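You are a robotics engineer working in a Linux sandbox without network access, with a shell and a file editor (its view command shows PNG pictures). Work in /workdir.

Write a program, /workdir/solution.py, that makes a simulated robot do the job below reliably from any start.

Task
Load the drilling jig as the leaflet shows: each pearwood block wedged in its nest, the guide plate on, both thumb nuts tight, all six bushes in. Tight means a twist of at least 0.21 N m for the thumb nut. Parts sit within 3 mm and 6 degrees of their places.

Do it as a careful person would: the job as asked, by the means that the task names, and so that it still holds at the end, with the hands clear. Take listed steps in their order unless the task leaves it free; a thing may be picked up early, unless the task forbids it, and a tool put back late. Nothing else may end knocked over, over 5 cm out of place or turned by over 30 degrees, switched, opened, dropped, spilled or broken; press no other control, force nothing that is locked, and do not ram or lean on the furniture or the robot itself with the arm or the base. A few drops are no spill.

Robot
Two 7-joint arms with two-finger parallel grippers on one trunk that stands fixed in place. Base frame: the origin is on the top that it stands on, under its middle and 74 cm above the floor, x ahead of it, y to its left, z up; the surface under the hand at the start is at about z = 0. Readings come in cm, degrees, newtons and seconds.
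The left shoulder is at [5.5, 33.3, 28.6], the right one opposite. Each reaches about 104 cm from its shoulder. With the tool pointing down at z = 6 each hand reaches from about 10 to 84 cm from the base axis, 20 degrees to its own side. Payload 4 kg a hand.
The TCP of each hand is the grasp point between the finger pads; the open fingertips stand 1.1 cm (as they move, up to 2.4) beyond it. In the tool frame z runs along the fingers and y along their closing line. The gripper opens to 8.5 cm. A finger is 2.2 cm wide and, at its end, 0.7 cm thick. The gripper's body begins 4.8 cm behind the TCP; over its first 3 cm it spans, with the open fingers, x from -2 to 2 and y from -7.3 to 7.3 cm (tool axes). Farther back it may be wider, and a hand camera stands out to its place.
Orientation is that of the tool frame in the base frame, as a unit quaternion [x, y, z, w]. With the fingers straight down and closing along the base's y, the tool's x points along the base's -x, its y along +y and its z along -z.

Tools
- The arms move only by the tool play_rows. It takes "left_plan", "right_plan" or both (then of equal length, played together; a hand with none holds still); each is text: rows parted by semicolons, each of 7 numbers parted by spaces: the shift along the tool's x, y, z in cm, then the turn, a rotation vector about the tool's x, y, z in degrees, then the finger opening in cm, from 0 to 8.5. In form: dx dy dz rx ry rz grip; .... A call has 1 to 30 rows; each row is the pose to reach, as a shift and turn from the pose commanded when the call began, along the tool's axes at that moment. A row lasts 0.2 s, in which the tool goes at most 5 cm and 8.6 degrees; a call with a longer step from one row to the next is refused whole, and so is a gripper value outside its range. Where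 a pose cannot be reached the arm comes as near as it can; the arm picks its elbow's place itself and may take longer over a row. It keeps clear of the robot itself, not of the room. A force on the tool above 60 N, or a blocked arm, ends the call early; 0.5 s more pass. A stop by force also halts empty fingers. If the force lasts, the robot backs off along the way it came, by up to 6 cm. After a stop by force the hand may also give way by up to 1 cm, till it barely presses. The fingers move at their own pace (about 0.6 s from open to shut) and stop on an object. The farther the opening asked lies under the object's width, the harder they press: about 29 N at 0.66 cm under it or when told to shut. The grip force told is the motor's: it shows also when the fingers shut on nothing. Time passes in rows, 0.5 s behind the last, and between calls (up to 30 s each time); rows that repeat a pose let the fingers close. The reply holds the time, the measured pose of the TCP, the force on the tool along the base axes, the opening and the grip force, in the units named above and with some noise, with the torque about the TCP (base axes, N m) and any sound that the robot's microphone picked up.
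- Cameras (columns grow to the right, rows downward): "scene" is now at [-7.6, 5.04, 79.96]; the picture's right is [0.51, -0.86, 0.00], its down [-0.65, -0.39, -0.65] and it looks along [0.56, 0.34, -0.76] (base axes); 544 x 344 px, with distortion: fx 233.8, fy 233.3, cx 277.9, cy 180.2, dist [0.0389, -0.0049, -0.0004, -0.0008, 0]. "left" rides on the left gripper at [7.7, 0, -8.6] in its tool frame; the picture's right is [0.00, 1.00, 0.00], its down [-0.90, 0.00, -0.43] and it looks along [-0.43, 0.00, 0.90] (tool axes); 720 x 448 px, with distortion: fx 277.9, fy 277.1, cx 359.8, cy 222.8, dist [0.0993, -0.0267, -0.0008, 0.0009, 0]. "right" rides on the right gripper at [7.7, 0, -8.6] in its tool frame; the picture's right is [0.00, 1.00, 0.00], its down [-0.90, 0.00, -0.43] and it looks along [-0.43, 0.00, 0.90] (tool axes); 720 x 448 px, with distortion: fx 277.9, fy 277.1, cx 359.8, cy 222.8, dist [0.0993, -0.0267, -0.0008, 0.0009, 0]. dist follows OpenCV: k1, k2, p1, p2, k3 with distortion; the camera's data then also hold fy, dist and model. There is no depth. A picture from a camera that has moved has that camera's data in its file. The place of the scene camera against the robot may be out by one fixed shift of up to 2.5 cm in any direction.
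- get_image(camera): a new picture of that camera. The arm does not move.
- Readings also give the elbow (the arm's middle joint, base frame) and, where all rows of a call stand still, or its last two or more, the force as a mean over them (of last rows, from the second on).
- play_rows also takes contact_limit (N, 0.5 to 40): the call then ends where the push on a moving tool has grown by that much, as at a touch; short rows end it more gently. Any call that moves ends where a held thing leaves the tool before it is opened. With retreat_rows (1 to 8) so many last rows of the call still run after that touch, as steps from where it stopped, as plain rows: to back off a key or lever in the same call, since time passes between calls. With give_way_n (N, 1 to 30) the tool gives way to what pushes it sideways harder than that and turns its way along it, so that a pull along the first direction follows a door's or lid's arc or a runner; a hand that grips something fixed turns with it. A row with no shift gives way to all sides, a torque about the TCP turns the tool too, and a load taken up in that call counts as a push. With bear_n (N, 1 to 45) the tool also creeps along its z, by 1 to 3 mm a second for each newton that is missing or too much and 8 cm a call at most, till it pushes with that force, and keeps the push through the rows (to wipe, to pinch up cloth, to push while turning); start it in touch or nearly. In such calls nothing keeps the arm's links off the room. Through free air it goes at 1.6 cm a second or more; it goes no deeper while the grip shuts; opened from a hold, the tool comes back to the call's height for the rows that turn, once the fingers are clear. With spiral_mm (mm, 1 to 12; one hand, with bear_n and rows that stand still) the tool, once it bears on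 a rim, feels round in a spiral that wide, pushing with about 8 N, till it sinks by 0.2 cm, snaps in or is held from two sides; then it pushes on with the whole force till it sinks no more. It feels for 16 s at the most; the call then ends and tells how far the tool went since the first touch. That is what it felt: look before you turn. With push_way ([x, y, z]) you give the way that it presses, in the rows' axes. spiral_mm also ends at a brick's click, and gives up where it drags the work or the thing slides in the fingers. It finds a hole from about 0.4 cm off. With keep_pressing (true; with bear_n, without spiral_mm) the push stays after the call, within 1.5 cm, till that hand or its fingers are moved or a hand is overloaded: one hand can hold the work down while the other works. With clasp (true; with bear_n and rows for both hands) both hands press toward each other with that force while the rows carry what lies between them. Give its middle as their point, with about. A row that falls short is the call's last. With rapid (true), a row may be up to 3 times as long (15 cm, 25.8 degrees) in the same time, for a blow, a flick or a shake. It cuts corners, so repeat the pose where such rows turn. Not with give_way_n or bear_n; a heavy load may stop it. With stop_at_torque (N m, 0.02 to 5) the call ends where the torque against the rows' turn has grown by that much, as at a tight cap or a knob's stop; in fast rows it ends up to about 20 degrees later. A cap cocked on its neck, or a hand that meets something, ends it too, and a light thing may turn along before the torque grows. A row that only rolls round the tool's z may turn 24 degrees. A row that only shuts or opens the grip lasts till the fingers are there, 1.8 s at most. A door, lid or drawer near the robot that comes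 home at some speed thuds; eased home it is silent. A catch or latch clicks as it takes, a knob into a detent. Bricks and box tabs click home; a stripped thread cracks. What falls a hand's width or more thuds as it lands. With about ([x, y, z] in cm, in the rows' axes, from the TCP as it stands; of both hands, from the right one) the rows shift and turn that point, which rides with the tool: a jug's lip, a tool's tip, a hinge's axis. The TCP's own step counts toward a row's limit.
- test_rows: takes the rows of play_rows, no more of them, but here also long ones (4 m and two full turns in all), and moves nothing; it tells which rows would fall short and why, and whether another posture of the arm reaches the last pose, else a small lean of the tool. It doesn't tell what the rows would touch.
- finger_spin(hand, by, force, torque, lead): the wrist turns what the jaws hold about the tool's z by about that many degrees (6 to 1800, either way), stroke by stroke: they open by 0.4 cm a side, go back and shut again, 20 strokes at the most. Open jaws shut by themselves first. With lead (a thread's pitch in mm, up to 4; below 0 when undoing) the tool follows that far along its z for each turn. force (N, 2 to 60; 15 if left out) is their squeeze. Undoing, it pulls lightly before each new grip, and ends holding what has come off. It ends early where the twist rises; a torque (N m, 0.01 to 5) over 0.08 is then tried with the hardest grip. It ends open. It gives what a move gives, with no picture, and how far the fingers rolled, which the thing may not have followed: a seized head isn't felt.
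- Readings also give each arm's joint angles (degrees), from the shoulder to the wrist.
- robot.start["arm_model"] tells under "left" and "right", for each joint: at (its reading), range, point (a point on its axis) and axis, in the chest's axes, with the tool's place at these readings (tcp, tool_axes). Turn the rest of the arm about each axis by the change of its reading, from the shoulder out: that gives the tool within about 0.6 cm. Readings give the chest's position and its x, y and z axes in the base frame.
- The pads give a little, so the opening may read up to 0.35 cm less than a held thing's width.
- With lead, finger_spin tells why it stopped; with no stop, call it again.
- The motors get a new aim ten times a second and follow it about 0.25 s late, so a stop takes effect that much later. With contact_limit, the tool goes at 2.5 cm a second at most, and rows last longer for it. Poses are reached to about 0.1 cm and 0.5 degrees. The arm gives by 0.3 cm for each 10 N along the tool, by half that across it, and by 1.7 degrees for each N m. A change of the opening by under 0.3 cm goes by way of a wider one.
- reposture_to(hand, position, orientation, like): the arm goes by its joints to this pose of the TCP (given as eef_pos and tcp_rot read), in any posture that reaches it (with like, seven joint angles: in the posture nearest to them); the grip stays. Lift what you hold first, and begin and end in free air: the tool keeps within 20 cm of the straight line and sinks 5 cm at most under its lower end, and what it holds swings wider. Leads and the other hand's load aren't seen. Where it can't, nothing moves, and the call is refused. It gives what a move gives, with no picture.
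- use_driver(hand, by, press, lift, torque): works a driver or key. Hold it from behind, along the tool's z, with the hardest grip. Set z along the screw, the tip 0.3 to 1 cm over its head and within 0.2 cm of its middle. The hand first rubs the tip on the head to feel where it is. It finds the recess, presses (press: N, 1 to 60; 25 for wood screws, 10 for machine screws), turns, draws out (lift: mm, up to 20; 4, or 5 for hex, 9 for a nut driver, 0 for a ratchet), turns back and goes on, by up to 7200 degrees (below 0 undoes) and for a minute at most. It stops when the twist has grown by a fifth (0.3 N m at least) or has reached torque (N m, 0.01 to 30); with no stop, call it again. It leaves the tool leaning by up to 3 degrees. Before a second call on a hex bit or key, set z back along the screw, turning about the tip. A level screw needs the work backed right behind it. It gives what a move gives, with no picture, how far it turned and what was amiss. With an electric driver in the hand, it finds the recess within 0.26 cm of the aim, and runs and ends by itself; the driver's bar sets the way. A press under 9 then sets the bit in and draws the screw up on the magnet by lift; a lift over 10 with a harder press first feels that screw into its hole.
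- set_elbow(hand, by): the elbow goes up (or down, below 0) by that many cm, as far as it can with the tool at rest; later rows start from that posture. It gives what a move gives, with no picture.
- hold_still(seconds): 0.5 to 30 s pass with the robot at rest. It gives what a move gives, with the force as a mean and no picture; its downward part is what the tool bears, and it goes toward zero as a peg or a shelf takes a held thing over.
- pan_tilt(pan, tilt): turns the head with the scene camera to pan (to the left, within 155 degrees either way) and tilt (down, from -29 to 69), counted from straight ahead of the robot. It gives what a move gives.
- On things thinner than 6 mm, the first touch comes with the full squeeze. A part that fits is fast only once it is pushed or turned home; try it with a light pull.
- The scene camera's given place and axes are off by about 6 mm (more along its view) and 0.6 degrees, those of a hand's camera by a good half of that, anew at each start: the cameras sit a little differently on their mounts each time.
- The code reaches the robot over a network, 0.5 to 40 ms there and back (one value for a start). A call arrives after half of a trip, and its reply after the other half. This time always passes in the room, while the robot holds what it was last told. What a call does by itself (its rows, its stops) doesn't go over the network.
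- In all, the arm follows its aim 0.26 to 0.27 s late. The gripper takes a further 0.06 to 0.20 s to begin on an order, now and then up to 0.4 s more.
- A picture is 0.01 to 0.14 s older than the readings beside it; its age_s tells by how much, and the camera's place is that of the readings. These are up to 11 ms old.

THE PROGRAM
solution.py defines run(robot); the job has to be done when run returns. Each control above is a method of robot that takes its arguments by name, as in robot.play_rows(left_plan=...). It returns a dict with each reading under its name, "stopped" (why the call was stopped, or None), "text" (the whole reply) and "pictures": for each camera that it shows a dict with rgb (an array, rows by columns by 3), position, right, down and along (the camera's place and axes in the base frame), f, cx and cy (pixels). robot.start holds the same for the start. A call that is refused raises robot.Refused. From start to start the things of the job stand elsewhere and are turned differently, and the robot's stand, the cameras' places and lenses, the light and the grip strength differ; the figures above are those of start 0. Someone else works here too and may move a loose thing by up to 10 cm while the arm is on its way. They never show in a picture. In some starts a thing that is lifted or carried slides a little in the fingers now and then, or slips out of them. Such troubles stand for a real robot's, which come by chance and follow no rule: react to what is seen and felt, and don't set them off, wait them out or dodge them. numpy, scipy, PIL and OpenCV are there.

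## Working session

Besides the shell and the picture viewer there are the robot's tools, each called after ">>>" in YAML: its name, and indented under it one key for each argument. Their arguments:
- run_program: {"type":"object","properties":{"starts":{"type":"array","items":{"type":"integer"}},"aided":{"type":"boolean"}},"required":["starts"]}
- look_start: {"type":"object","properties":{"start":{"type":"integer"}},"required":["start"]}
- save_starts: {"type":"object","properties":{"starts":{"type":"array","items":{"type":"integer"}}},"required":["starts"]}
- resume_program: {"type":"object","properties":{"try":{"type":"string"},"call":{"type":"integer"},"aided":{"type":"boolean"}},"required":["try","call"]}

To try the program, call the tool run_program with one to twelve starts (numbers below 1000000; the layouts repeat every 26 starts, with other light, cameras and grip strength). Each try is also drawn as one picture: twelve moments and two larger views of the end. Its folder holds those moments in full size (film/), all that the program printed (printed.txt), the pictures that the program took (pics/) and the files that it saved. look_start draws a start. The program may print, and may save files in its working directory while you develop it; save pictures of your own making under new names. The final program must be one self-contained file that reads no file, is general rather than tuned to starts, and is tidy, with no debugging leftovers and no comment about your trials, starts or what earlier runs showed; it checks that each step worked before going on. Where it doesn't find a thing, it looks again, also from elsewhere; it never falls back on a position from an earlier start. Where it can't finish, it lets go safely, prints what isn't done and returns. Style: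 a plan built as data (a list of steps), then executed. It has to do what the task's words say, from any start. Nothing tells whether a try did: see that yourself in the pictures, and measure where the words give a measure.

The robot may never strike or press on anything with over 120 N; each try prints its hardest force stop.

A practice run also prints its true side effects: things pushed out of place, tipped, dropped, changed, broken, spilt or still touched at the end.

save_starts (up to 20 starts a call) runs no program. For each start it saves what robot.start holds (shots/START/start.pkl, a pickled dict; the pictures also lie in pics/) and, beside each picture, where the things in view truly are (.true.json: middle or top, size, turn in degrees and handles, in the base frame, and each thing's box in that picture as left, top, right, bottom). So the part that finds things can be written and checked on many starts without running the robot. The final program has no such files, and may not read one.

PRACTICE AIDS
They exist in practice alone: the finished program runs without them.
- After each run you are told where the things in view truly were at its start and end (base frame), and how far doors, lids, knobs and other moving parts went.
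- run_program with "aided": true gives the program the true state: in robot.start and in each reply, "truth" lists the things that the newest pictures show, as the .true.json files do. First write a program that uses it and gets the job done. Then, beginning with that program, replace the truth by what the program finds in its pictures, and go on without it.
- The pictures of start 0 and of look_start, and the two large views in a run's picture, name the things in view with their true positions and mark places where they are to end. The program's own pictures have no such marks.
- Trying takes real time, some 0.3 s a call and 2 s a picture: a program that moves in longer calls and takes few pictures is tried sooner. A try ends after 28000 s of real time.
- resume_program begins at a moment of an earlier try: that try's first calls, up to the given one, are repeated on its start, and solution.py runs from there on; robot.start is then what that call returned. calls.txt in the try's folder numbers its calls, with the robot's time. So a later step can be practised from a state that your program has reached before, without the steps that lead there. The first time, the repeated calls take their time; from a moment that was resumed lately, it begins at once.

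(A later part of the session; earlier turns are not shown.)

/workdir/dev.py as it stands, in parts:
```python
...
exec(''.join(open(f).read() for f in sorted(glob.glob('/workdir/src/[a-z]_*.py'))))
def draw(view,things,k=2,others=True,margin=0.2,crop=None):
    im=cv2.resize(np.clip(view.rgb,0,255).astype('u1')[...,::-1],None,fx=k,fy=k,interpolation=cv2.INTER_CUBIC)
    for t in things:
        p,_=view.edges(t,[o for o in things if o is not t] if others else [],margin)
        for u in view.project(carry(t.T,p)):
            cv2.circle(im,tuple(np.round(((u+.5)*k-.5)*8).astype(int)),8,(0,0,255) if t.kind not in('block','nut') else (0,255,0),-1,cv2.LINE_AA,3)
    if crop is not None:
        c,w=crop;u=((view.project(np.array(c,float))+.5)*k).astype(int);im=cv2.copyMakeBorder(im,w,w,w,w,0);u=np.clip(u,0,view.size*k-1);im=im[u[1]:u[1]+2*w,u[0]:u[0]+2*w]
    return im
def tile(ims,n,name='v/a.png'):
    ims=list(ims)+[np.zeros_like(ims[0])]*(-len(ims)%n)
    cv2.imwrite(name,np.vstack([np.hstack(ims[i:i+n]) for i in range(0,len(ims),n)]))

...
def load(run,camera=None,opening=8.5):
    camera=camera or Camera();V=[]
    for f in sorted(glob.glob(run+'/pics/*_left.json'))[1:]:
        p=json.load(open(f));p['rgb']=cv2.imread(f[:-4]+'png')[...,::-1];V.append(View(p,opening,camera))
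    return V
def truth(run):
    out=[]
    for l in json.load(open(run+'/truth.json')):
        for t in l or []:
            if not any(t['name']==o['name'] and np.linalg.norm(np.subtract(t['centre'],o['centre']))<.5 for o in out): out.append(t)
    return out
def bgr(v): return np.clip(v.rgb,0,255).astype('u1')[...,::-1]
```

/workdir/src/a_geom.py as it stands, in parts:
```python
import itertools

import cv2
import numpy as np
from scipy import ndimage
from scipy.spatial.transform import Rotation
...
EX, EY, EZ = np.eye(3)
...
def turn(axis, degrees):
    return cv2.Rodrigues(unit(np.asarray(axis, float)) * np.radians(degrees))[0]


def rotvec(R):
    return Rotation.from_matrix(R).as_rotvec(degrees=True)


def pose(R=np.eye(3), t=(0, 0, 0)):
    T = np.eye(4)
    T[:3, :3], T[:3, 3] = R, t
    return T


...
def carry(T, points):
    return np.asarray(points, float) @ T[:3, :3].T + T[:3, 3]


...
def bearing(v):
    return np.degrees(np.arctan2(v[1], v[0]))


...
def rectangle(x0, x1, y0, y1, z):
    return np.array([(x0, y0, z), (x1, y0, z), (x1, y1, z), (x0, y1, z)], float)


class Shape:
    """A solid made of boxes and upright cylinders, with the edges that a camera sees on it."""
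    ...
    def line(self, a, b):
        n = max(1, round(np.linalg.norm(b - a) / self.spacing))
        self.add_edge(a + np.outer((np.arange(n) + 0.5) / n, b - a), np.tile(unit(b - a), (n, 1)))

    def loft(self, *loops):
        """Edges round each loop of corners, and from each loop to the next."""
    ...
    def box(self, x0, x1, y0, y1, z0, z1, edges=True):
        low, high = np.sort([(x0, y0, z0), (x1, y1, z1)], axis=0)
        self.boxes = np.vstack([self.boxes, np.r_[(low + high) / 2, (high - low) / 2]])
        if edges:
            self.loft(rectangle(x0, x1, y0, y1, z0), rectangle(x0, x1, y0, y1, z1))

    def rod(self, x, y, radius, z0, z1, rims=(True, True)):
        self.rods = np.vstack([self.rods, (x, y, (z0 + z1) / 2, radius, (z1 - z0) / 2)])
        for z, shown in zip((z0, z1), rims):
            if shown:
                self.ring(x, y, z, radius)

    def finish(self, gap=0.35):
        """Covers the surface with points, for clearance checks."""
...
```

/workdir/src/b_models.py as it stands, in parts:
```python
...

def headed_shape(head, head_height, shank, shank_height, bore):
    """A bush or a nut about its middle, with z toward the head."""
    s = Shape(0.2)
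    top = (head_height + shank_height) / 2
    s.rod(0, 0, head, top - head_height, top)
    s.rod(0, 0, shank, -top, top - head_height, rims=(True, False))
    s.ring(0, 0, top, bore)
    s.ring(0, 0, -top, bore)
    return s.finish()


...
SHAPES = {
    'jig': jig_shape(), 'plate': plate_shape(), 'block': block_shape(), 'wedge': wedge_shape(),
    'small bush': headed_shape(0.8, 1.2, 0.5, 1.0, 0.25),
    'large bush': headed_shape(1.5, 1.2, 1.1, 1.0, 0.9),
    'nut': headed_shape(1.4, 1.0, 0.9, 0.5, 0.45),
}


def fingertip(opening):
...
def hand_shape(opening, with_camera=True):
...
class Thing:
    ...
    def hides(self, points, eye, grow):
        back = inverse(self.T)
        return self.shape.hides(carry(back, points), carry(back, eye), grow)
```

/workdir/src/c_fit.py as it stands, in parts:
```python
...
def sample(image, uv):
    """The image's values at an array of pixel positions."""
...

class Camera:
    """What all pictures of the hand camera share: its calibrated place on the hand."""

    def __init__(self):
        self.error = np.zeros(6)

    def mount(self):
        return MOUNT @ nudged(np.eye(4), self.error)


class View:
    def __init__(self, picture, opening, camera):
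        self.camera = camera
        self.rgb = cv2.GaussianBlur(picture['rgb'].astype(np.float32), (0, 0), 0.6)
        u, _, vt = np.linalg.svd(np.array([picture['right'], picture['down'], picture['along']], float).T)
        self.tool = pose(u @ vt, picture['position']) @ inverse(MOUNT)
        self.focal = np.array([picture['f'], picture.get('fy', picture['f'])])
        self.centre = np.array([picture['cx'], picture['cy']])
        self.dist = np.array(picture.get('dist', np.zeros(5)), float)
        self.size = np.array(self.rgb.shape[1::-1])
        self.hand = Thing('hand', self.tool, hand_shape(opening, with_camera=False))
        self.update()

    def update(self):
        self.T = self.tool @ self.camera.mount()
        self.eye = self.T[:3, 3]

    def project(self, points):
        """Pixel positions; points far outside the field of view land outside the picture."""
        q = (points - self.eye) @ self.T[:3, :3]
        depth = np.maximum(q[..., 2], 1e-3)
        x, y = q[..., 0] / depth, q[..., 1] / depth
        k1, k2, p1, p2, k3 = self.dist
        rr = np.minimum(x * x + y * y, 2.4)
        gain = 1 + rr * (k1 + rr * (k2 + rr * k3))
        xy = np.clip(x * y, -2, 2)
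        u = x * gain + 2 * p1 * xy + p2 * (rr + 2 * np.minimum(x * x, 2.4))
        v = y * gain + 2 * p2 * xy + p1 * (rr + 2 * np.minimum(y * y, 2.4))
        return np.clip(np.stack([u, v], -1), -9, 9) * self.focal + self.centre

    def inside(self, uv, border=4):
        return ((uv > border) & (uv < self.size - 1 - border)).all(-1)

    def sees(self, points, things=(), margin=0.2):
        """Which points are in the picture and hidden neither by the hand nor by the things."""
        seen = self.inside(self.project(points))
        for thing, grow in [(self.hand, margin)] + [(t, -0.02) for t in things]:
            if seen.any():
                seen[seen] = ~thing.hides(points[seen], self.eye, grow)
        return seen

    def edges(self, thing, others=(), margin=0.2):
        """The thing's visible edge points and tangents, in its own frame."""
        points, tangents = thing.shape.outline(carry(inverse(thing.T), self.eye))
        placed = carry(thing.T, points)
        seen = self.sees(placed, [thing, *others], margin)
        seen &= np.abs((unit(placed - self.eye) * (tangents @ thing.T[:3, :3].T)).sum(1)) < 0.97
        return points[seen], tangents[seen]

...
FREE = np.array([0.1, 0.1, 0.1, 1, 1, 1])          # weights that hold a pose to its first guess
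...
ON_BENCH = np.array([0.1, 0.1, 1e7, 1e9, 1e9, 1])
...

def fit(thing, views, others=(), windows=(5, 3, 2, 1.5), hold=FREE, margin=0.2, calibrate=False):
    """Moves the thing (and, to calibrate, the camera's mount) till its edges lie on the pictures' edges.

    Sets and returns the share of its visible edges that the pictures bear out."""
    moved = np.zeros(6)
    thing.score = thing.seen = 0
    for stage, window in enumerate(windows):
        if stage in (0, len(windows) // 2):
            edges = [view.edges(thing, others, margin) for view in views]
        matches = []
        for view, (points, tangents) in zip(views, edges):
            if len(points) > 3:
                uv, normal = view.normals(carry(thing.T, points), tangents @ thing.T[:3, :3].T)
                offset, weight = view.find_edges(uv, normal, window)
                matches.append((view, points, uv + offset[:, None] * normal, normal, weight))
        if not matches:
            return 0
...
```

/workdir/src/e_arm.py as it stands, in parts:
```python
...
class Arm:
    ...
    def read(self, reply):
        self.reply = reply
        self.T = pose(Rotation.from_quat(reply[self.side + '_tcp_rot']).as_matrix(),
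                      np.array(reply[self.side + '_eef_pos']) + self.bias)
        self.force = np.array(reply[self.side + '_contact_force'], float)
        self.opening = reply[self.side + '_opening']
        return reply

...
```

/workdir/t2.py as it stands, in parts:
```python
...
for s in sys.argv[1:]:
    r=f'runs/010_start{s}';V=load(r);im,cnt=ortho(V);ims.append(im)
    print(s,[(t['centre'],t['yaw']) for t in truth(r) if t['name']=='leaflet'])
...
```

View /workdir/v/a.png

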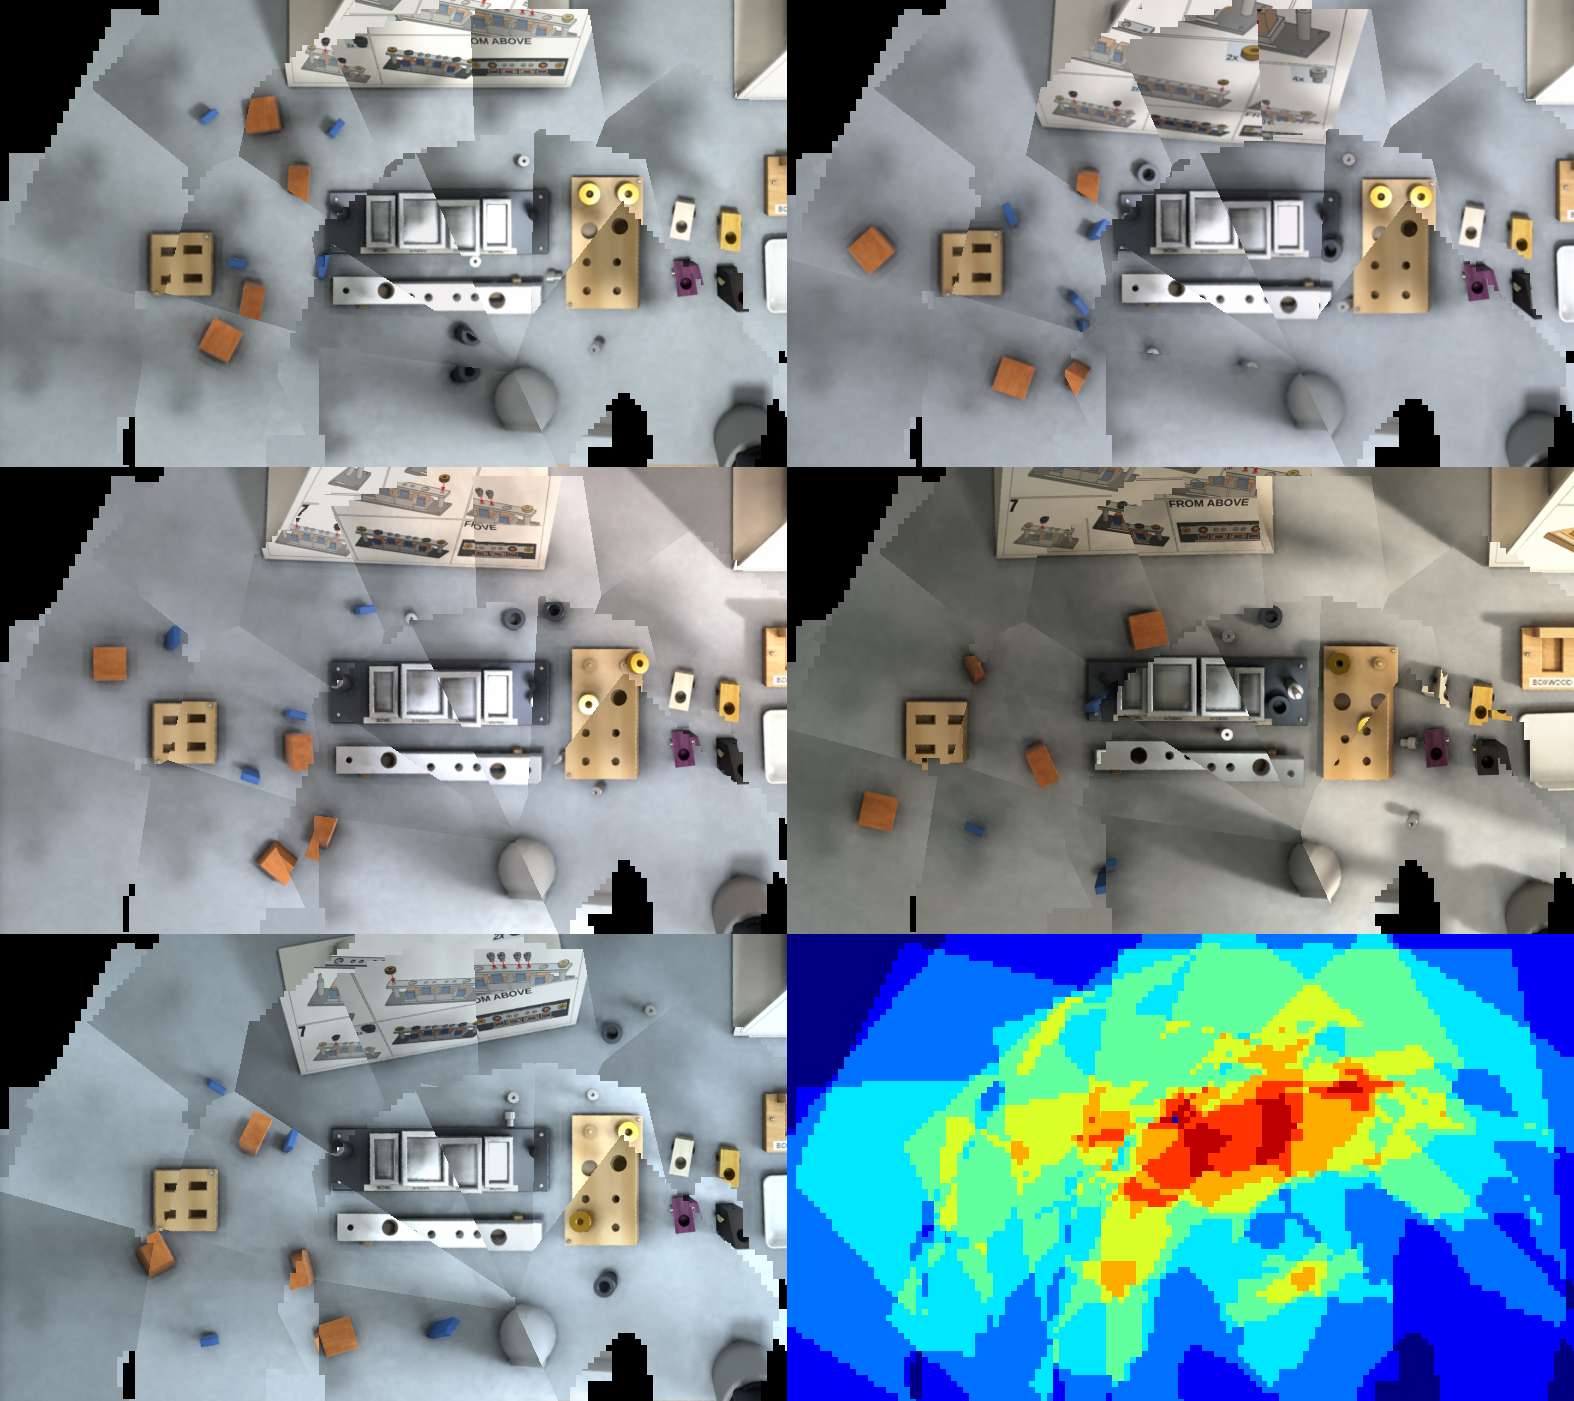

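```bash
cd /workdir; cat > t3.py <<'E'
from dev import *
K={'pearwood block':'block','locking wedge':'wedge','small drill bush':'small','large drill bush':'large','thumb nut':'nut'}
S={}
for r in sorted(glob.glob('runs/010_*')):
    V=load(r);T=truth(r)
    bench=np.median(np.vstack([v.rgb[20:240:8,20:700:8].reshape(-1,3) for v in V]),0)
    print(r,bench)
    T.append({'name':'board','centre':np.array([[t for t in T if 'plate' in t['name']][0]['centre'][1]*np.array([0,1,0])+(33.5,-25,1.8)][0])})
    for t in T:
        k=K.get(t['name'],t['name'])
        if 'stem' in k or 'leaf' in k: continue
        rad={'block':1,'wedge':.3,'small':.5,'large':1,'nut':1}.get(k,1)
        P=np.array(t['centre'])+np.array([(np.cos(a),np.sin(a),0) for a in np.arange(6)])*rad
        for v in V:
            if v.sees(P).all():
                c=np.median(sample(v.rgb,v.project(P)),0);S.setdefault(k,[]).append(np.log((c+4)/(bench+4)))
for k,l in S.items():
    l=np.array(l);f=np.c_[l[:,1]-l[:,0],l[:,2]-l[:,1],l.mean(1)]
    print(k.ljust(22),len(l),*[np.round(np.percentile(f[:,i],[5,25,50,75,95]),2) for i in range(3)])
E
python3 t3.py; python3 -c "
from dev import *
V=load('runs/010_start2');W=load('runs/010_start24')
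tile([bgr(V[7]),bgr(V[15]),bgr(W[9]),bgr(V[13])],2)"
```

```text
runs/010_start0 [158.21976 156.91537 148.63007]
runs/010_start1 [155.43185 161.66232 159.24666]
runs/010_start11 [147.2962  138.7712  133.30544]
runs/010_start12 [144.42413 152.00528 151.80862]
runs/010_start13 [174.44963 177.39517 174.16785]
runs/010_start15 [119.44234 116.1123  104.99787]
runs/010_start19 [174.95369 178.58133 178.11557]
runs/010_start2 [154.71564 157.2288  157.28015]
runs/010_start24 [149.69147 160.6868  163.95891]
runs/010_start8 [159.88626 160.53487 160.90881]
block                  148 [-0.53 -0.51 -0.49 -0.48 -0.46] [-0.6  -0.56 -0.54 -0.52 -0.46] [-0.7  -0.52 -0.42 -0.29 -0.19]
wedge                  155 [0.26 0.35 0.4  0.45 0.51] [0.39 0.44 0.47 0.5  0.53] [-1.02 -0.83 -0.67 -0.51 -0.29]
guide plate            35 [-0.05 -0.02 -0.01 -0.    0.04] [-0.01  0.    0.01  0.02  0.04] [0.09 0.19 0.3  0.43 0.5 ]
small                  195 [-0.04 -0.01  0.01  0.02  0.04] [-0.01  0.01  0.03  0.04  0.05] [-0.71 -0.42 -0.2  -0.04  0.27]
large                  94 [0.01 0.03 0.04 0.06 0.09] [0.03 0.07 0.09 0.1  0.13] [-1.4  -1.15 -0.95 -0.74 -0.37]
nut                    75 [-0.39 -0.31 -0.27 -0.23 -0.04] [-1.23 -1.04 -0.94 -0.77 -0.41] [-0.78 -0.6  -0.49 -0.06  0.28]
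purpleheart pipe bowl  24 [-0.55 -0.53 -0.5  -0.45 -0.41] [0.31 0.35 0.38 0.4  0.42] [-1.05 -0.7  -0.56 -0.49 -0.38]
holly pipe bowl        31 [-0.09 -0.06 -0.05 -0.05 -0.02] [-0.14 -0.1  -0.09 -0.06 -0.02] [-0.31  0.02  0.22  0.36  0.48]
boxwood pipe bowl      18 [-0.24 -0.22 -0.2  -0.19 -0.16] [-0.69 -0.66 -0.65 -0.63 -0.57] [-0.72 -0.22 -0.08  0.04  0.08]
ebony pipe bowl        14 [-0.09 -0.07 -0.05 -0.05 -0.02] [-0.04 -0.03 -0.02  0.    0.03] [-1.93 -1.32 -1.21 -1.   -0.79]
square dish            3 [-0.02 -0.01  0.    0.    0.  ] [0.01 0.01 0.02 0.02 0.02] [0.4  0.43 0.46 0.47 0.47]
board                  52 [-0.19 -0.17 -0.16 -0.14 -0.1 ] [-0.32 -0.27 -0.25 -0.21 -0.18] [-0.27  0.08  0.16  0.26  0.36]
```

View /workdir/v/a.png

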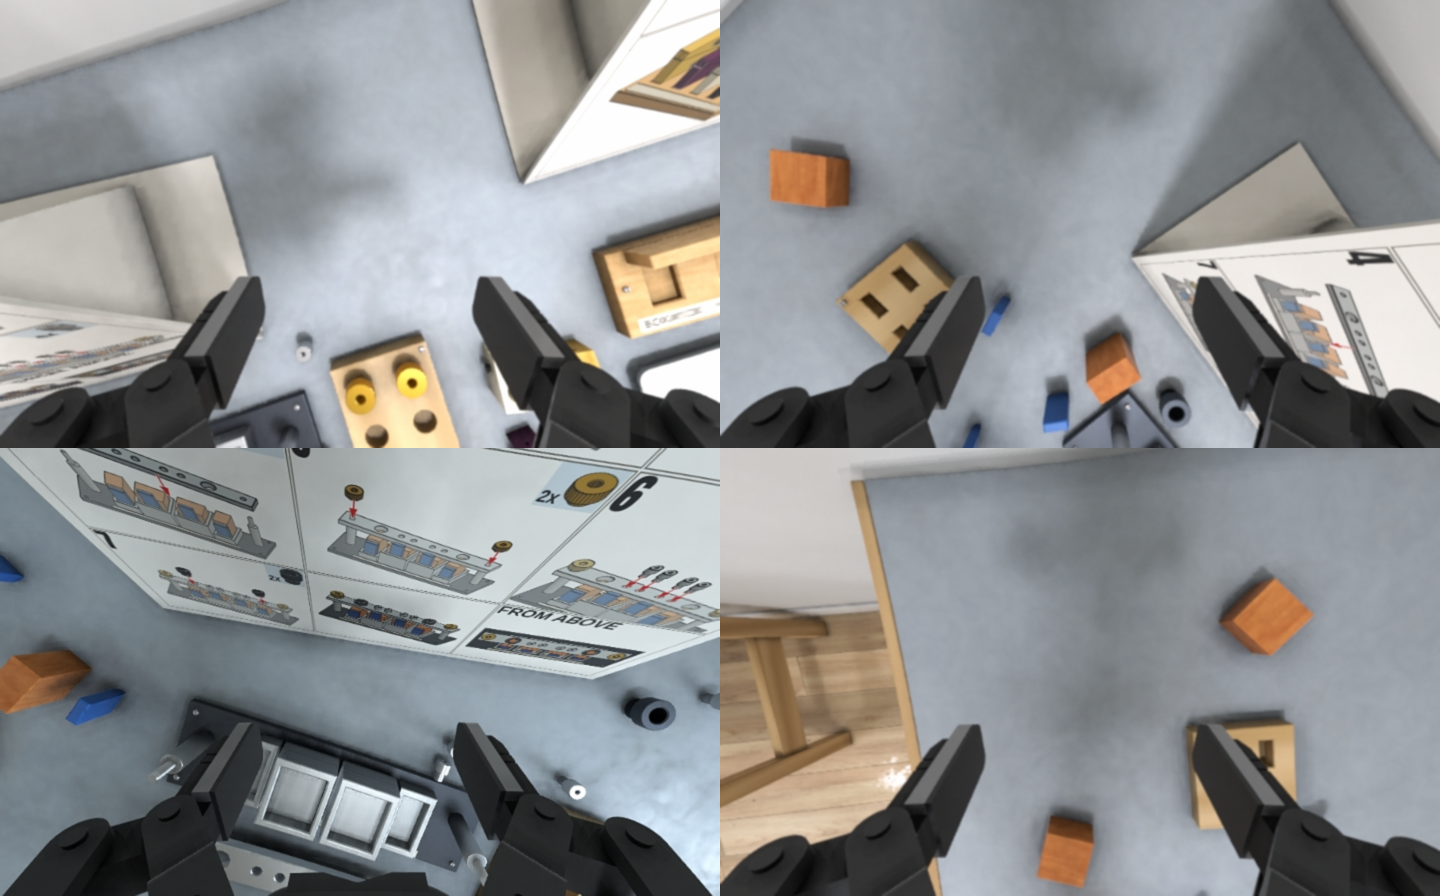

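```bash
cd /workdir; cat > t4.py <<'E'
from dev import *
for s,jy in ((1,46),(2,46),(24,46),(15,51)):
    cam=Camera();V=load(f'runs/010_start{s}',cam)
    J=Thing('jig',pose(t=(33.7,jy,0)))
    sc=fit(J,V,windows=(8,6,4,3,2,1.5,1.5),hold=ON_BENCH,calibrate=True)
    print(s,'jig %.2f'%sc,np.round(J.at,2),np.round(rotvec(J.T[:3,:3]),2),np.round(cam.error[:3],2),np.round(np.degrees(cam.error[3:]),2))
    def edge(name,a,b,hold=(1,1,1),others=()):
        sh=Shape(0.2);sh.line(np.array(a,float),np.array(b,float));t=Thing('e',pose(t=(0,jy,0)),sh)
        sc=fit(t,V,others,windows=(4,3,2,1.5,1.5),hold=np.r_[hold,1e9,1e9,1e9]);print('  ',name,'%.2f'%sc,t.seen,np.round((np.array(a)+b)/2+t.at-(0,jy,0),2))
    f=(1,1,1e7)
    edge('nb x1',(39.4,-29,1.8),(39.4,-21,1.8),f);edge('nb x0',(20.1,-29,1.8),(20.1,-21,1.8),f)
    edge('nb y1',(21,-19.7,1.8),(38,-19.7,1.8),f);edge('nb y0',(21,-30.2,1.8),(38,-30.2,1.8),f)
    for z in (1.8,2.4):
      edge('sb x1',(31,35,z),(31,43,z));edge('sb x0',(22,35,z),(22,43,z));edge('sb y0',(23,34.3,z),(30,34.3,z));edge('sb y1',(23,43.4,z),(30,43.4,z))
E
python3 t4.py
```

```text
1 jig 0.66 [33.9  46.08  0.  ] [-0.   -0.    0.02] [-0.05  0.08 -0.01] [-0.27  0.31  0.17]
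   nb x1 0.66 201 [ 39.15 -26.79   1.8 ]
   nb x0 0.84 71 [ 20.15 -25.35   1.8 ]
   nb y1 0.92 328 [ 28.69 -19.89   1.8 ]
   nb y0 0.77 254 [ 27.03 -29.93   1.8 ]
   sb x1 0.87 182 [31.06 38.38  1.83]
   sb x0 0.83 167 [22.24 38.96  1.82]
   sb y0 0.14 140 [26.31 34.31  1.88]
   sb y1 0.50 128 [23.06 43.4   1.81]
   sb x1 0.87 186 [31.06 37.77  1.83]
   sb x0 0.50 159 [21.97 38.    2.41]
   sb y0 0.28 140 [26.19 34.22  2.58]
   sb y1 0.47 141 [23.46 43.39  1.84]
2 jig 0.64 [33.67 45.96 -0.  ] [ 0.   -0.    0.04] [-0.35 -0.01  0.66] [ 0.08 -0.01  0.01]
   nb x1 0.33 216 [ 39.24 -24.19   1.8 ]
   nb x0 0.82 117 [ 19.93 -25.75   1.8 ]
   nb y1 0.66 370 [ 25.1 -20.    1.8]
   nb y0 0.78 319 [ 26.6  -30.03   1.8 ]
   sb x1 0.73 174 [30.85 36.38  1.83]
   sb x0 0.73 189 [22.05 36.23  1.83]
   sb y0 0.13 140 [26.47 34.18  1.92]
   sb y1 0.73 118 [24.83 43.25  1.8 ]
   sb x1 0.69 184 [30.85 35.72  1.82]
   sb x0 0.72 189 [22.05 36.24  1.83]
   sb y0 0.31 140 [26.87 34.28  2.91]
   sb y1 0.61 105 [28.23 43.39  2.36]
24 jig 0.73 [33.82 45.89 -0.  ] [ 0. -0. -0.] [ 0.05 -0.14 -0.37] [0.1  0.24 0.08]
   nb x1 0.35 248 [ 39.45 -26.62   1.8 ]
   nb x0 0.84 73 [ 20.07 -25.28   1.8 ]
   nb y1 0.84 314 [ 27.11 -20.1    1.8 ]
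   nb y0 0.86 334 [ 28.66 -30.12   1.8 ]
   sb x1 0.86 190 [30.98 39.24  1.87]
   sb x0 0.91 166 [22.2  39.03  1.86]
   sb y0 0.17 140 [26.37 34.14  1.87]
   sb y1 0.51 137 [22.97 43.18  1.89]
   sb x1 0.85 191 [30.98 39.23  1.87]
   sb x0 0.91 166 [22.2  39.03  1.86]
   sb y0 0.35 140 [26.87 34.21  2.94]
   sb y1 0.47 161 [28.35 43.31  2.26]
15 jig 0.62 [33.74 51.03  0.  ] [-0.    0.   -0.05] [-0.16 -0.12  0.84] [ 0.19 -0.02 -0.18]
   nb x1 0.32 248 [ 39.39 -25.83   1.8 ]
   nb x0 0.67 168 [ 19.98 -23.88   1.8 ]
   nb y1 0.50 394 [ 24.72 -19.99   1.8 ]
   nb y0 0.67 341 [ 26.83 -29.97   1.8 ]
   sb x1 0.76 184 [30.98 36.66  1.94]
   sb x0 0.77 147 [22.21 37.8   1.87]
   sb y0 0.13 175 [26.28 34.28  1.91]
   sb y1 0.90 105 [26.02 43.3   1.84]
   sb x1 0.80 171 [30.98 36.84  1.93]
   sb x0 0.34 128 [21.97 37.88  2.52]
   sb y0 0.30 182 [26.54 34.13  2.92]
   sb y1 0.90 105 [25.98 43.3   1.84]
```

```bash
cd /workdir; python3 - <<'E'
import re
p='src/b_models.py';s=open(p).read()
s=s.replace('''def headed_shape(''','''def board_shape(length, width, height, pegs=()):
    s = Shape(0.4)
    s.box(-length / 2, length / 2, -width / 2, width / 2, 0, height, edges=False)
    s.loft(rectangle(-length / 2, length / 2, -width / 2, width / 2, height))
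    for x, y in pegs:
        s.rod(x, y, 0.8, height, height + 0.45, rims=(False, False))
        s.rod(x, y, 0.35, height, height + 1.4, rims=(False, False))
    return s.finish()


def stand_shape():
    """The plate's rest, about the middle of the plate that lies on it."""
    s = Shape()
    s.box(-0.8, 0.8, -11, 11, -1.7, -1.2, edges=False)
    for y in (-11, 11):
        s.box(-2.7, 2.7, y - 0.7, y + 0.7, -1.7, -0.5, edges=False)
    return s.finish()


def leaflet_shape():
    """An easel about the middle of its front edge; x points to its back."""
    s = Shape(0.8)
    for z in np.arange(0, 26.5, 1.0):
        s.box(z * 0.506, 19.3 - z * 0.2, -21, 21, z, z + 1, edges=False)
    s.line(np.array([0, -21, 0.1]), np.array([0, 21, 0.1]))
    for y in (-21, 21):
        s.line(np.array([0, y, 0.1]), np.array([19.3, y, 0.1]))
        s.line(np.array([0, y, 0.1]), np.array([13.4, y, 26.5]))
    return s.finish(0.5)


def headed_shape(''')
s=s.replace('''    'nut': headed_shape(1.4, 1.0, 0.9, 0.5, 0.45),
''','''    'nut': headed_shape(1.4, 1.0, 0.9, 0.5, 0.45),
    'nut board': board_shape(19, 10, 1.8, pegs=((7.1, 2.5), (7.1, -2.5))), 'slot board': board_shape(8.8, 8.6, 1.8),
    'pipe bowl': board_shape(4.5, 3.4, 3.5), 'stand': stand_shape(), 'leaflet': leaflet_shape(),
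''')
open(p,'w').write(s)
E
cat > t4.py <<'E'
from dev import *
for s,jy,(lx,ly,yaw) in ((1,46,(62.2,47.4,0)),(2,46,(54.9,52,-4)),(24,46,(58.4,48.1,10))):
    cam=Camera();V=load(f'runs/010_start{s}',cam)
    J=Thing('jig',pose(t=(33.7,jy,0)))
    sc=fit(J,V,windows=(8,6,4,3,2,1.5,1.5),hold=ON_BENCH,calibrate=True)
    R=turn(EZ,yaw);L=Thing('leaflet',pose(R,np.array((lx,ly,0))-9.65*R[:,0]));L.shape.boxes=L.shape.boxes[:0]
    print(fit(L,V,windows=(8,6,4,3,2),hold=ON_BENCH),L.at,np.array((lx,ly,0))-9.65*R[:,0])
    def edge(name,a,b,hold=(1,1,1),others=()):
        sh=Shape(0.2);sh.line(np.array(a,float),np.array(b,float));t=Thing('e',pose(t=(0,jy,0)),sh)
        sc=fit(t,V,others,windows=(3,2,1.5,1.5),hold=np.r_[hold,1e9,1e9,1e9]);print('  ',name,'%.2f'%sc,t.seen,np.round((np.array(a)+b)/2+t.at-(0,jy,0),2))
    edge('sb y0',(23,34.9,1.8),(30,34.9,1.8),(1,1,1e7));edge('sb y1',(23,43.3,1.8),(30,43.3,1.8),(1,1,1e7))
    if s==2: tile([draw(V[i],[L],k=1) for i in (7,8,9,15)],2)
E
python3 t4.py
```

```text
0.4651059263161505 [5.27894061e+01 4.75189016e+01 1.54306001e-05] [52.55 47.4   0.  ]
   sb y0 0.27 140 [25.45 35.11  1.8 ]
   sb y1 0.50 128 [23.04 43.4   1.8 ]
0.38436154701397196 [4.53120855e+01 5.26478267e+01 2.19489461e-05] [45.27350691 52.67314997  0.        ]
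   sb y0 0.31 140 [26.62 34.97  1.8 ]
   sb y1 0.78 118 [24.89 43.24  1.8 ]
0.552802485505844 [4.89874409e+01 4.61863003e+01 1.41374190e-05] [48.89660518 46.42429509  0.        ]
   sb y0 0.32 140 [25.74 34.91  1.8 ]
   sb y1 0.49 137 [22.92 43.2   1.8 ]
```

View /workdir/v/a.png

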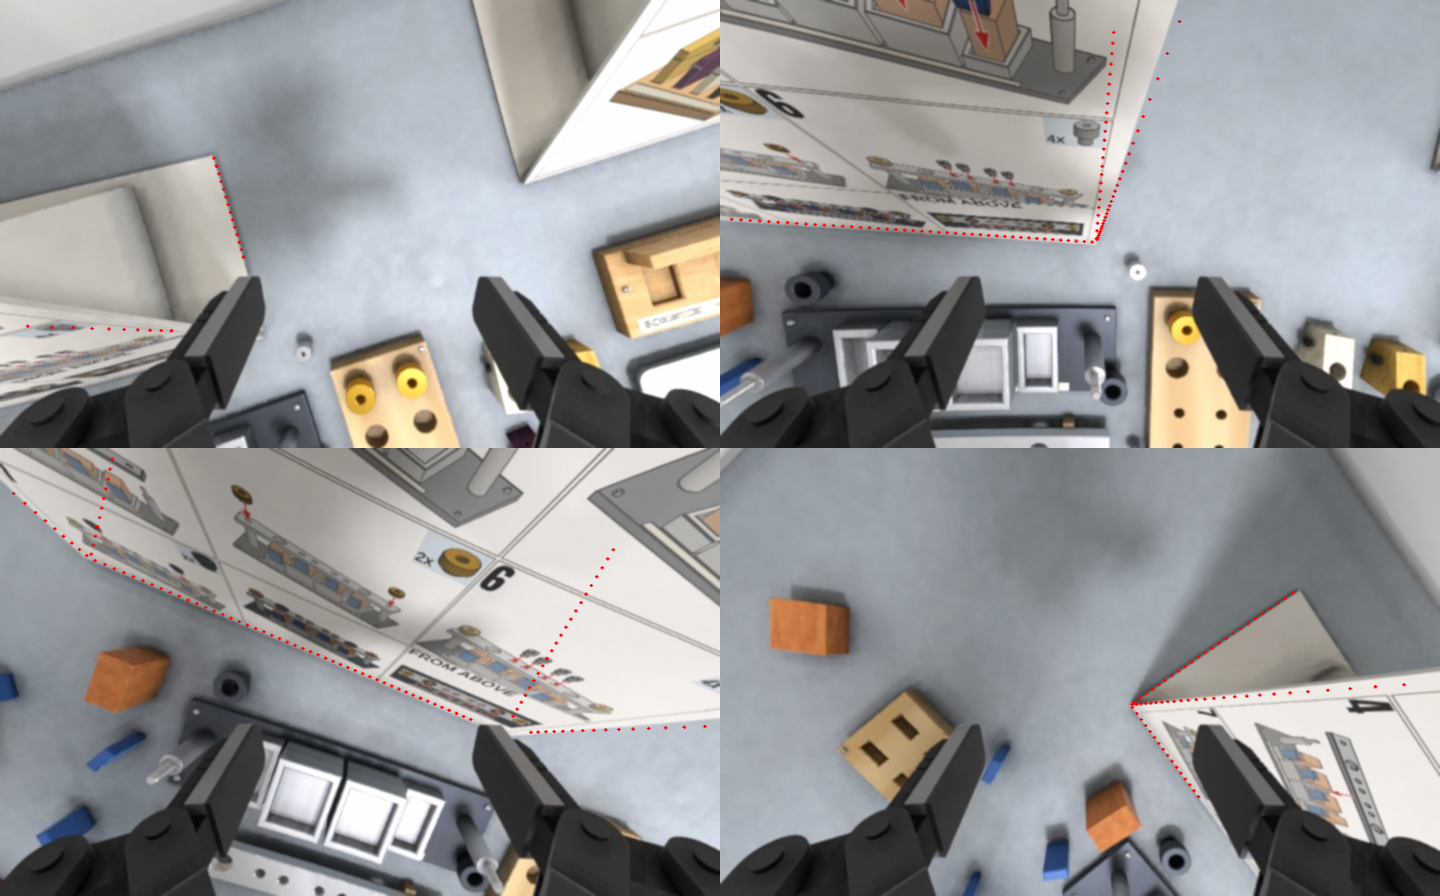

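```bash
cd /workdir; cat > t4.py <<'E'
from dev import *
for s,jy,(lx,ly,yaw) in ((1,46,(62.2,47.4,0)),(2,46,(54.9,52,-4)),(24,46,(58.4,48.1,10))):
    cam=Camera();V=load(f'runs/010_start{s}',cam)
    J=Thing('jig',pose(t=(33.7,jy,0)))
    sc=fit(J,V,windows=(8,6,4,3,2,1.5,1.5),hold=ON_BENCH,calibrate=True)
    R=turn(EZ,yaw)
    out=[]
    for run in np.arange(13,20,.5):
        sh=Shape(.5)
        for y in (-21,21): sh.line(np.array([0,y,.1]),np.array([run,y,26.5]))
        L=Thing('l',pose(R,np.array((lx,ly,0))-9.65*R[:,0]),sh);out.append('%.1f:%.2f'%(run,fit(L,V,windows=(3,2,2),hold=np.r_[100,100,1e7,1e9,1e9,1e5])))
    print(*out)
E
python3 t4.py
```

```text
13.0:0.36 13.5:0.43 14.0:0.49 14.5:0.58 15.0:0.74 15.5:0.69 16.0:0.62 16.5:0.47 17.0:0.38 17.5:0.33 18.0:0.31 18.5:0.29 19.0:0.27 19.5:0.25
13.0:0.34 13.5:0.40 14.0:0.51 14.5:0.58 15.0:0.52 15.5:0.48 16.0:0.40 16.5:0.34 17.0:0.32 17.5:0.27 18.0:0.25 18.5:0.23 19.0:0.19 19.5:0.15
13.0:0.39 13.5:0.49 14.0:0.50 14.5:0.59 15.0:0.74 15.5:0.53 16.0:0.39 16.5:0.36 17.0:0.33 17.5:0.30 18.0:0.28 18.5:0.27 19.0:0.27 19.5:0.27
```

```bash
cd /workdir; python3 - <<'E'
p='src/b_models.py';s=open(p).read()
s=s.replace('''    for z in np.arange(0, 26.5, 1.0):
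        s.box(z * 0.506, 19.3 - z * 0.2, -21, 21, z, z + 1, edges=False)
''','''    for z in np.arange(0, 26.5, 1.5):
        s.box((z + 1.5) * 0.57, z * 0.57 + 2.5, -20.8, 20.8, z, z + 1.5, edges=False)
    s.box(0.3, 19.3, -20.8, 20.8, 0, 0.1, edges=False)
''').replace('[13.4, y, 26.5]','[15.1, y, 26.5]').replace('board_shape(8.8, 8.6, 1.8)','board_shape(8.8, 8.2, 1.8)')
open(p,'w').write(s)

p='src/c_fit.py';s=open(p).read()
s=s.replace('''        self.error = np.zeros(6)

''','''        self.error = np.zeros(6)
        self.bench = np.full(3, 150.0)

''').replace('''share: its calibrated place on the hand."""''','''share: its place on the hand and the bench's colour in it."""''')
s=s.replace('''        self.hand = Thing('hand', self.tool, hand_shape(opening, with_camera=False))
        self.update()
''','''        self.hand = Thing('hand', self.tool, hand_shape(opening, with_camera=False))
        self.update()

    @cached_property
    def clear(self):
        """One where the hand does not cover the picture."""
        mask = np.zeros(self.rgb.shape[:2], np.uint8)
        mask[3:-3, 3:-3] = 1
        lattice = np.array(list(itertools.product((-1, 0, 1), repeat=3)))
        for box in self.hand.shape.boxes:
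            uv = self.project(carry(self.tool, box[:3] + lattice * (box[3:] + 0.2)))
            cv2.fillConvexPoly(mask, cv2.convexHull(np.round(uv).astype(np.int32)), 0)
        return mask.astype(np.float32)

    @cached_property
    def strength(self):
        """How near each pixel is to a distinct edge, for eight directions of the edge's normal."""
        size, direction = gradients(self.rgb)
        size = size * (size > 0.8 * cv2.dilate(size, np.ones((3, 3))))
        distinct = size ** 2 / (size ** 2 + 0.03 ** 2)
        maps = []
        for k in range(8):
            match = distinct * np.maximum(np.cos(direction - k * np.pi / 4), 0) ** 2
            near = cv2.dilate(match.astype(np.float32), np.ones((3, 3)))
            maps.append(cv2.GaussianBlur(0.4 * match + 0.6 * near, (0, 0), 0.7).astype(np.float16))
        return np.array(maps)
''')
s=s.replace('''    def sees(self, points, things=(), margin=0.2):
        """Which points are in the picture and hidden neither by the hand nor by the things."""
        seen = self.inside(self.project(points))
        for thing, grow in [(self.hand, margin)] + [(t, -0.02) for t in things]:
            if seen.any():
                seen[seen] = ~thing.hides(points[seen], self.eye, grow)
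        return seen

    def edges(self, thing, others=(), margin=0.2):''','''    def sees(self, points, things=(), in_hand=False):
        """Which points are in the picture and hidden neither by the hand nor by the things."""
        uv = self.project(points)
        seen = self.inside(uv) if in_hand else sample(self.clear, uv) > 0.99
        for thing, grow in [(self.hand, -0.06)] * in_hand + [(t, -0.02) for t in things]:
            if seen.any():
                seen[seen] = ~thing.hides(points[seen], self.eye, grow)
        return seen

    def edges(self, thing, others=(), in_hand=False):''')
s=s.replace('self.sees(placed, [thing, *others], margin)','self.sees(placed, [thing, *others], in_hand)')
s=s.replace('hold=FREE, margin=0.2, calibrate','hold=FREE, in_hand=False, calibrate').replace('view.edges(thing, others, margin)','view.edges(thing, others, in_hand)')
s=s.replace('''class Camera:''','''def gradients(rgb):
    """The edges' size (relative change per pixel) and twice the angle of their normal."""
    dx, dy = (cv2.Scharr(rgb, cv2.CV_32F, *order, scale=1 / 32) for order in ((1, 0), (0, 1)))
    a, b = (dx * dx - dy * dy).mean(2), (2 * dx * dy).mean(2)
    return np.hypot(a, b) ** 0.5 / (rgb.mean(2) + 75), np.arctan2(b, a)


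class Camera:''')
open(p,'w').write(s)
p='src/a_geom.py';s=open(p).read()
s=s.replace('import itertools\n','import itertools\nfrom functools import cached_property\n').replace('from scipy import ndimage','from scipy import fft, ndimage')
open(p,'w').write(s)
p='dev.py';s=open(p).read()
s=s.replace('margin=0.2,crop','in_hand=False,crop').replace('else [],margin)','else [],in_hand)')
open(p,'w').write(s)
E
cat > src/d_find.py <<'E'
# ---------------------------------------------------------------- finding things

# For each part: log(green/red), log(blue/green) and log brightness against the bench, and their spreads.
COLOURS = {
    'block': ((-0.49, -0.53, -0.4), (0.11, 0.17, 0.9)),
    'wedge': ((0.40, 0.47, -0.6), (0.16, 0.15, 0.9)),
    'nut': ((-0.24, -0.88, -0.3), (0.16, 0.32, 0.9)),
    'large bush': ((0.04, 0.08, -1.0), (0.10, 0.11, 0.5)),
    'small bush': ((0.01, 0.02, -0.2), (0.10, 0.13, 0.9)),
}
OUTLINES = {'block': (1.2, 3.4), 'wedge': (0.4, 2.4), 'nut': (0.8, 1.8),
            'large bush': (1.0, 2.0), 'small bush': (0.6, 1.3)}    # how far from its middle a part's outline runs


def colour_match(kind, rgb, camera):
    r, g, b = np.moveaxis(np.log((rgb + 4) / (camera.bench + 4).astype(np.float32)), -1, 0)
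    return np.exp(-0.5 * sum(((value - middle) / spread) ** 2
                             for value, middle, spread in zip((g - r, b - g, (r + g + b) / 3), *COLOURS[kind])))


class Grid:
    """A rectangular patch of the bench, in square cells."""

    def __init__(self, low, high, cell):
        self.low, self.cell = np.array(low[:2], float), cell
        self.shape = tuple(np.ceil((np.array(high[:2]) - self.low) / cell).astype(int))

    def place(self, i, j, z):
        return np.stack(np.broadcast_arrays(self.low[0] + i * self.cell, self.low[1] + j * self.cell, z), -1)

    def points(self, z):
        return self.place(*np.indices(self.shape), z)

    def index(self, points):
        ij = np.clip(np.rint((points[..., :2] - self.low) / self.cell), 0, np.array(self.shape) - 1).astype(int)
        return ij[..., 0], ij[..., 1]


class Overview:
    """Pictures laid flat over the bench, so that they can be compared at any height."""
    PLANE = 1.2

    def __init__(self, views, low, high, kinds):
        self.views, self.grid, self.kinds = views, Grid(low, high, 0.2), list(kinds)
        points = self.grid.points(self.PLANE)
        self.flats = [self.flatten(view, points) for view in views]

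    def flatten(self, view, points):
        uv = view.project(points)
        rgb = sample(cv2.GaussianBlur(view.rgb, (0, 0), 0.7), uv)
        weight = cv2.erode(sample(view.clear, uv), np.ones((3, 3))) * (25 / np.linalg.norm(points - view.eye, axis=2)) ** 2
        size, direction = gradients(rgb)
        size = np.maximum(size - 0.6 * cv2.GaussianBlur(size, (0, 0), 3), 0)
        distinct = size ** 2 / (size ** 2 + 0.02 ** 2)
        layers = [np.ones_like(size), distinct, distinct * np.cos(direction), distinct * np.sin(direction)]
        facing = [distinct * np.maximum(np.cos(direction - k * np.pi / 2), 0) for k in range(4)]
        for kind in self.kinds:
            near, far = np.array(OUTLINES[kind]) / self.grid.cell
            enclosed, n = 0, int(far) + 1
            for k in range(8):
                ray, way = np.zeros((2 * n + 1, 2 * n + 1), np.uint8), turn(EZ, 45 * k)[:2, 0]
                cv2.line(ray, *(tuple(np.rint(n + r * way).astype(int)) for r in (near, far)), 1)
                enclosed = enclosed + np.sqrt(cv2.dilate(facing[k % 4], ray)) / 8
            colour = cv2.GaussianBlur(colour_match(kind, rgb, view.camera), (0, 0), 0.25 * (near + far) / 1.5)
            layers.append(colour * enclosed ** (4 if 'bush' in kind else 1))
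        return (np.dstack(layers) * weight[..., None]).astype(np.float16)

    def at(self, z):
        """Averages over the pictures, at height z: edges, their direction (two layers), and a layer for each kind."""
        total = 0
        for view, flat in zip(self.views, self.flats):
            scale = (view.eye[2] - self.PLANE) / max(view.eye[2] - z, 1)
            i, j = (1 - scale) * (view.eye[:2] - self.grid.low) / self.grid.cell
            total = total + cv2.warpAffine(flat.astype(np.float32), np.array([[scale, 0, j], [0, scale, i]]),
                                           flat.shape[1::-1], flags=cv2.INTER_LINEAR | cv2.WARP_INVERSE_MAP)
        return total[..., 1:] / (total[..., :1] + 0.15)

    def peaks(self, scores, count, apart):
        """The best cells of a stack of score maps that lie apart from each other, as (score, layer, i, j)."""
        best, found = scores.max(0), []
        for _ in range(count):
            i, j = np.unravel_index(best.argmax(), best.shape)
            found.append((best[i, j], scores[:, i, j].argmax(), i, j))
            cv2.circle(best, (int(j), int(i)), round(apart), -1, -1)
        return found

    def large_things(self, kind, count, z=0.0):
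        """Likely poses of a level thing, from the match of its level edges at each turn."""
        shape = SHAPES[kind]
        level = (np.abs(shape.tangents[:, 2]) < 0.01) & (shape.points[:, 2] >= 0)
        points, tangents = shape.points[level], shape.tangents[level]
        heights = np.round(points[:, 2], 1)
        cell, rows, columns = 2 * self.grid.cell, self.grid.shape[0] // 2, self.grid.shape[1] // 2
        size = [fft.next_fast_len(n + int(shape.radius / cell)) for n in (rows, columns)]
        fields = {}
        for height in np.unique(heights):
            field = cv2.GaussianBlur(self.at(z + height)[..., 1:3], (0, 0), 1.2)[::2, ::2]
            fields[height] = fft.fft2(field[..., 0] + 1j * field[..., 1], size)
        yaws = np.arange(-90, 90, min(60 / shape.radius ** 1.2, 10))
        scores = np.zeros((len(yaws), rows, columns), np.float32)
        for k, yaw in enumerate(yaws):
            R, product = turn(EZ, yaw), 0
            ij, along = np.rint(points @ R.T / cell).astype(int), tangents @ R.T
            for height, field in fields.items():
                pattern, m = np.zeros(size, np.complex64), heights == height
                np.add.at(pattern, (ij[m, 0], ij[m, 1]), (along[m, 0] - 1j * along[m, 1]) ** 2)
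                product = product + field * fft.fft2(pattern).conj()
            scores[k] = fft.ifft2(product).real[:rows, :columns] / len(points)
        return [Thing(kind, pose(turn(EZ, yaws[k]), self.grid.place(2 * i, 2 * j, z)))
                for _, k, i, j in self.peaks(scores, count, 1.5 / cell)]

    def spots(self, heights, count):
        """For each kind, the places where a part of that kind may have its middle."""
        layers = np.array([self.at(z)[..., 3:] for z in heights])
        return {kind: [(score, self.grid.place(i, j, heights[k]))
                       for score, k, i, j in self.peaks(layers[..., n], count, (OUTLINES[kind][0] + 0.8) / self.grid.cell)]
                for n, kind in enumerate(self.kinds)}


E
cat > t5.py <<'E'
from dev import *
K={'pearwood block':'block','locking wedge':'wedge','small drill bush':'small bush','large drill bush':'large bush','thumb nut':'nut'}
for s in sys.argv[1:]:
    r=f'runs/010_start{s}';cam=Camera();V=load(r,cam);T=truth(r);t0=time.time()
    cam.bench=np.median(np.vstack([v.rgb[20:240:8,20:700:8].reshape(-1,3) for v in V]),0)
    O=Overview(V,(-2,-10),(72,110),COLOURS);t1=time.time()
    sp=O.spots([1.2,2.0,2.8],30);t2=time.time()
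    print('==',s,'%.1f %.1f'%(t1-t0,t2-t1))
    for k,l in sp.items():
        tt=[np.array(t['centre']) for t in T if K.get(t['name'])==k]
        hit=[any(np.linalg.norm((p-c)[:2])<1.3 for c in tt) for _,p in l]
        print(' ',k,len(tt),[(i,round(float(l[i][0]),2),round(min(np.linalg.norm((l[i][1]-c)[:2]) for c in tt),1).item()) for i in np.nonzero(hit)[0].tolist()],'false',[round(float(l[i][0]),2) for i in range(30) if not hit[i]][:3])
    if len(sys.argv)<4:
      for k,n,z in (('jig',2,0),('plate',2,1.7),('nut board',2,0),('slot board',2,0),('leaflet',6,0),('pipe bowl',8,0)):
        t0=time.time();L=O.large_things(k,n,z);t1=time.time()
        for t in L: fit(t,V,windows=(5,3,2),hold=ON_BENCH)
        print(' ',k,'%.1f %.1f'%(t1-t0,time.time()-t1),['%.1f,%.1f %.0f %.2f'%(*t.at[:2],bearing(t.T[:3,0]),t.score) for t in L])
a=O.at(2.0);tile([np.clip(a[::-1,::-1,i]*255,0,255).astype('u1') for i in (0,3,4,5,6,7)],3)
E
python3 t5.py 2 24
```

```text
== 2 2.1 0.4
  block 4 [] false [nan, nan, nan]
  wedge 4 [] false [nan, nan, nan]
  nut 2 [] false [nan, nan, nan]
  large bush 2 [] false [nan, nan, nan]
  small bush 4 [] false [nan, nan, nan]
  jig 1.1 0.3 ['33.9,45.9 1 0.26', '33.9,52.0 1 0.18']
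  plate 0.3 0.1 ['22.0,45.5 -1 0.32', '21.9,41.5 -1 0.27']
  nut board 0.2 0.1 ['29.1,20.5 -1 0.23', '32.8,53.1 -90 0.28']
  slot board 0.1 0.0 ['37.6,-6.7 3 0.29', '32.0,40.4 90 0.29']
  leaflet 0.7 0.3 ['46.1,52.6 -4 0.31', '47.6,52.0 -3 0.21', '23.9,46.7 0 0.14', '24.4,48.3 -1 0.14', '46.4,51.0 0 0.18', '23.2,37.1 -2 0.16']
  pipe bowl 0.2 0.2 ['9.8,78.8 -20 0.28', '29.4,99.1 -48 0.35', '33.4,9.4 -2 0.21', '32.1,2.9 -5 0.24', '32.3,43.3 0 0.27', '33.4,37.5 -3 0.25', '34.1,54.4 -1 0.24', '8.3,0.9 -89 0.15']
== 24 2.0 0.4
  block 4 [] false [nan, nan, nan]
  wedge 4 [] false [nan, nan, nan]
  nut 2 [] false [nan, nan, nan]
  large bush 2 [] false [nan, nan, nan]
  small bush 4 [] false [nan, nan, nan]
  jig 1.0 0.3 ['33.6,45.9 0 0.48', '33.5,52.1 0 0.27']
  plate 0.3 0.1 ['21.9,45.9 0 0.60', '21.9,43.4 0 0.46']
  nut board 0.2 0.1 ['29.5,21.2 0 0.53', '32.9,35.7 -90 0.32']
  slot board 0.2 0.0 ['26.4,84.8 0 0.42', '38.5,-6.1 1 0.38']
  leaflet 0.7 0.3 ['48.7,46.3 11 0.64', '24.0,47.4 -1 0.20', '50.3,46.7 10 0.33', '24.2,41.4 0 0.24', '27.5,47.4 0 0.25', '48.4,47.9 10 0.47']
  pipe bowl 0.2 0.2 ['32.4,48.7 1 0.33', '32.4,42.4 -0 0.39', '32.1,3.5 7 0.33', '31.0,49.2 -90 0.32', '15.8,66.7 23 0.18', '34.2,49.3 91 0.27', '31.0,42.9 -90 0.30', '35.1,74.3 -21 0.20']<string>:576: RuntimeWarning: invalid value encountered in sqrt
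/workdir/t5.py:18: RuntimeWarning: invalid value encountered in cast
  a=O.at(2.0);tile([np.clip(a[::-1,::-1,i]*255,0,255).astype('u1') for i in (0,3,4,5,6,7)],3)
```

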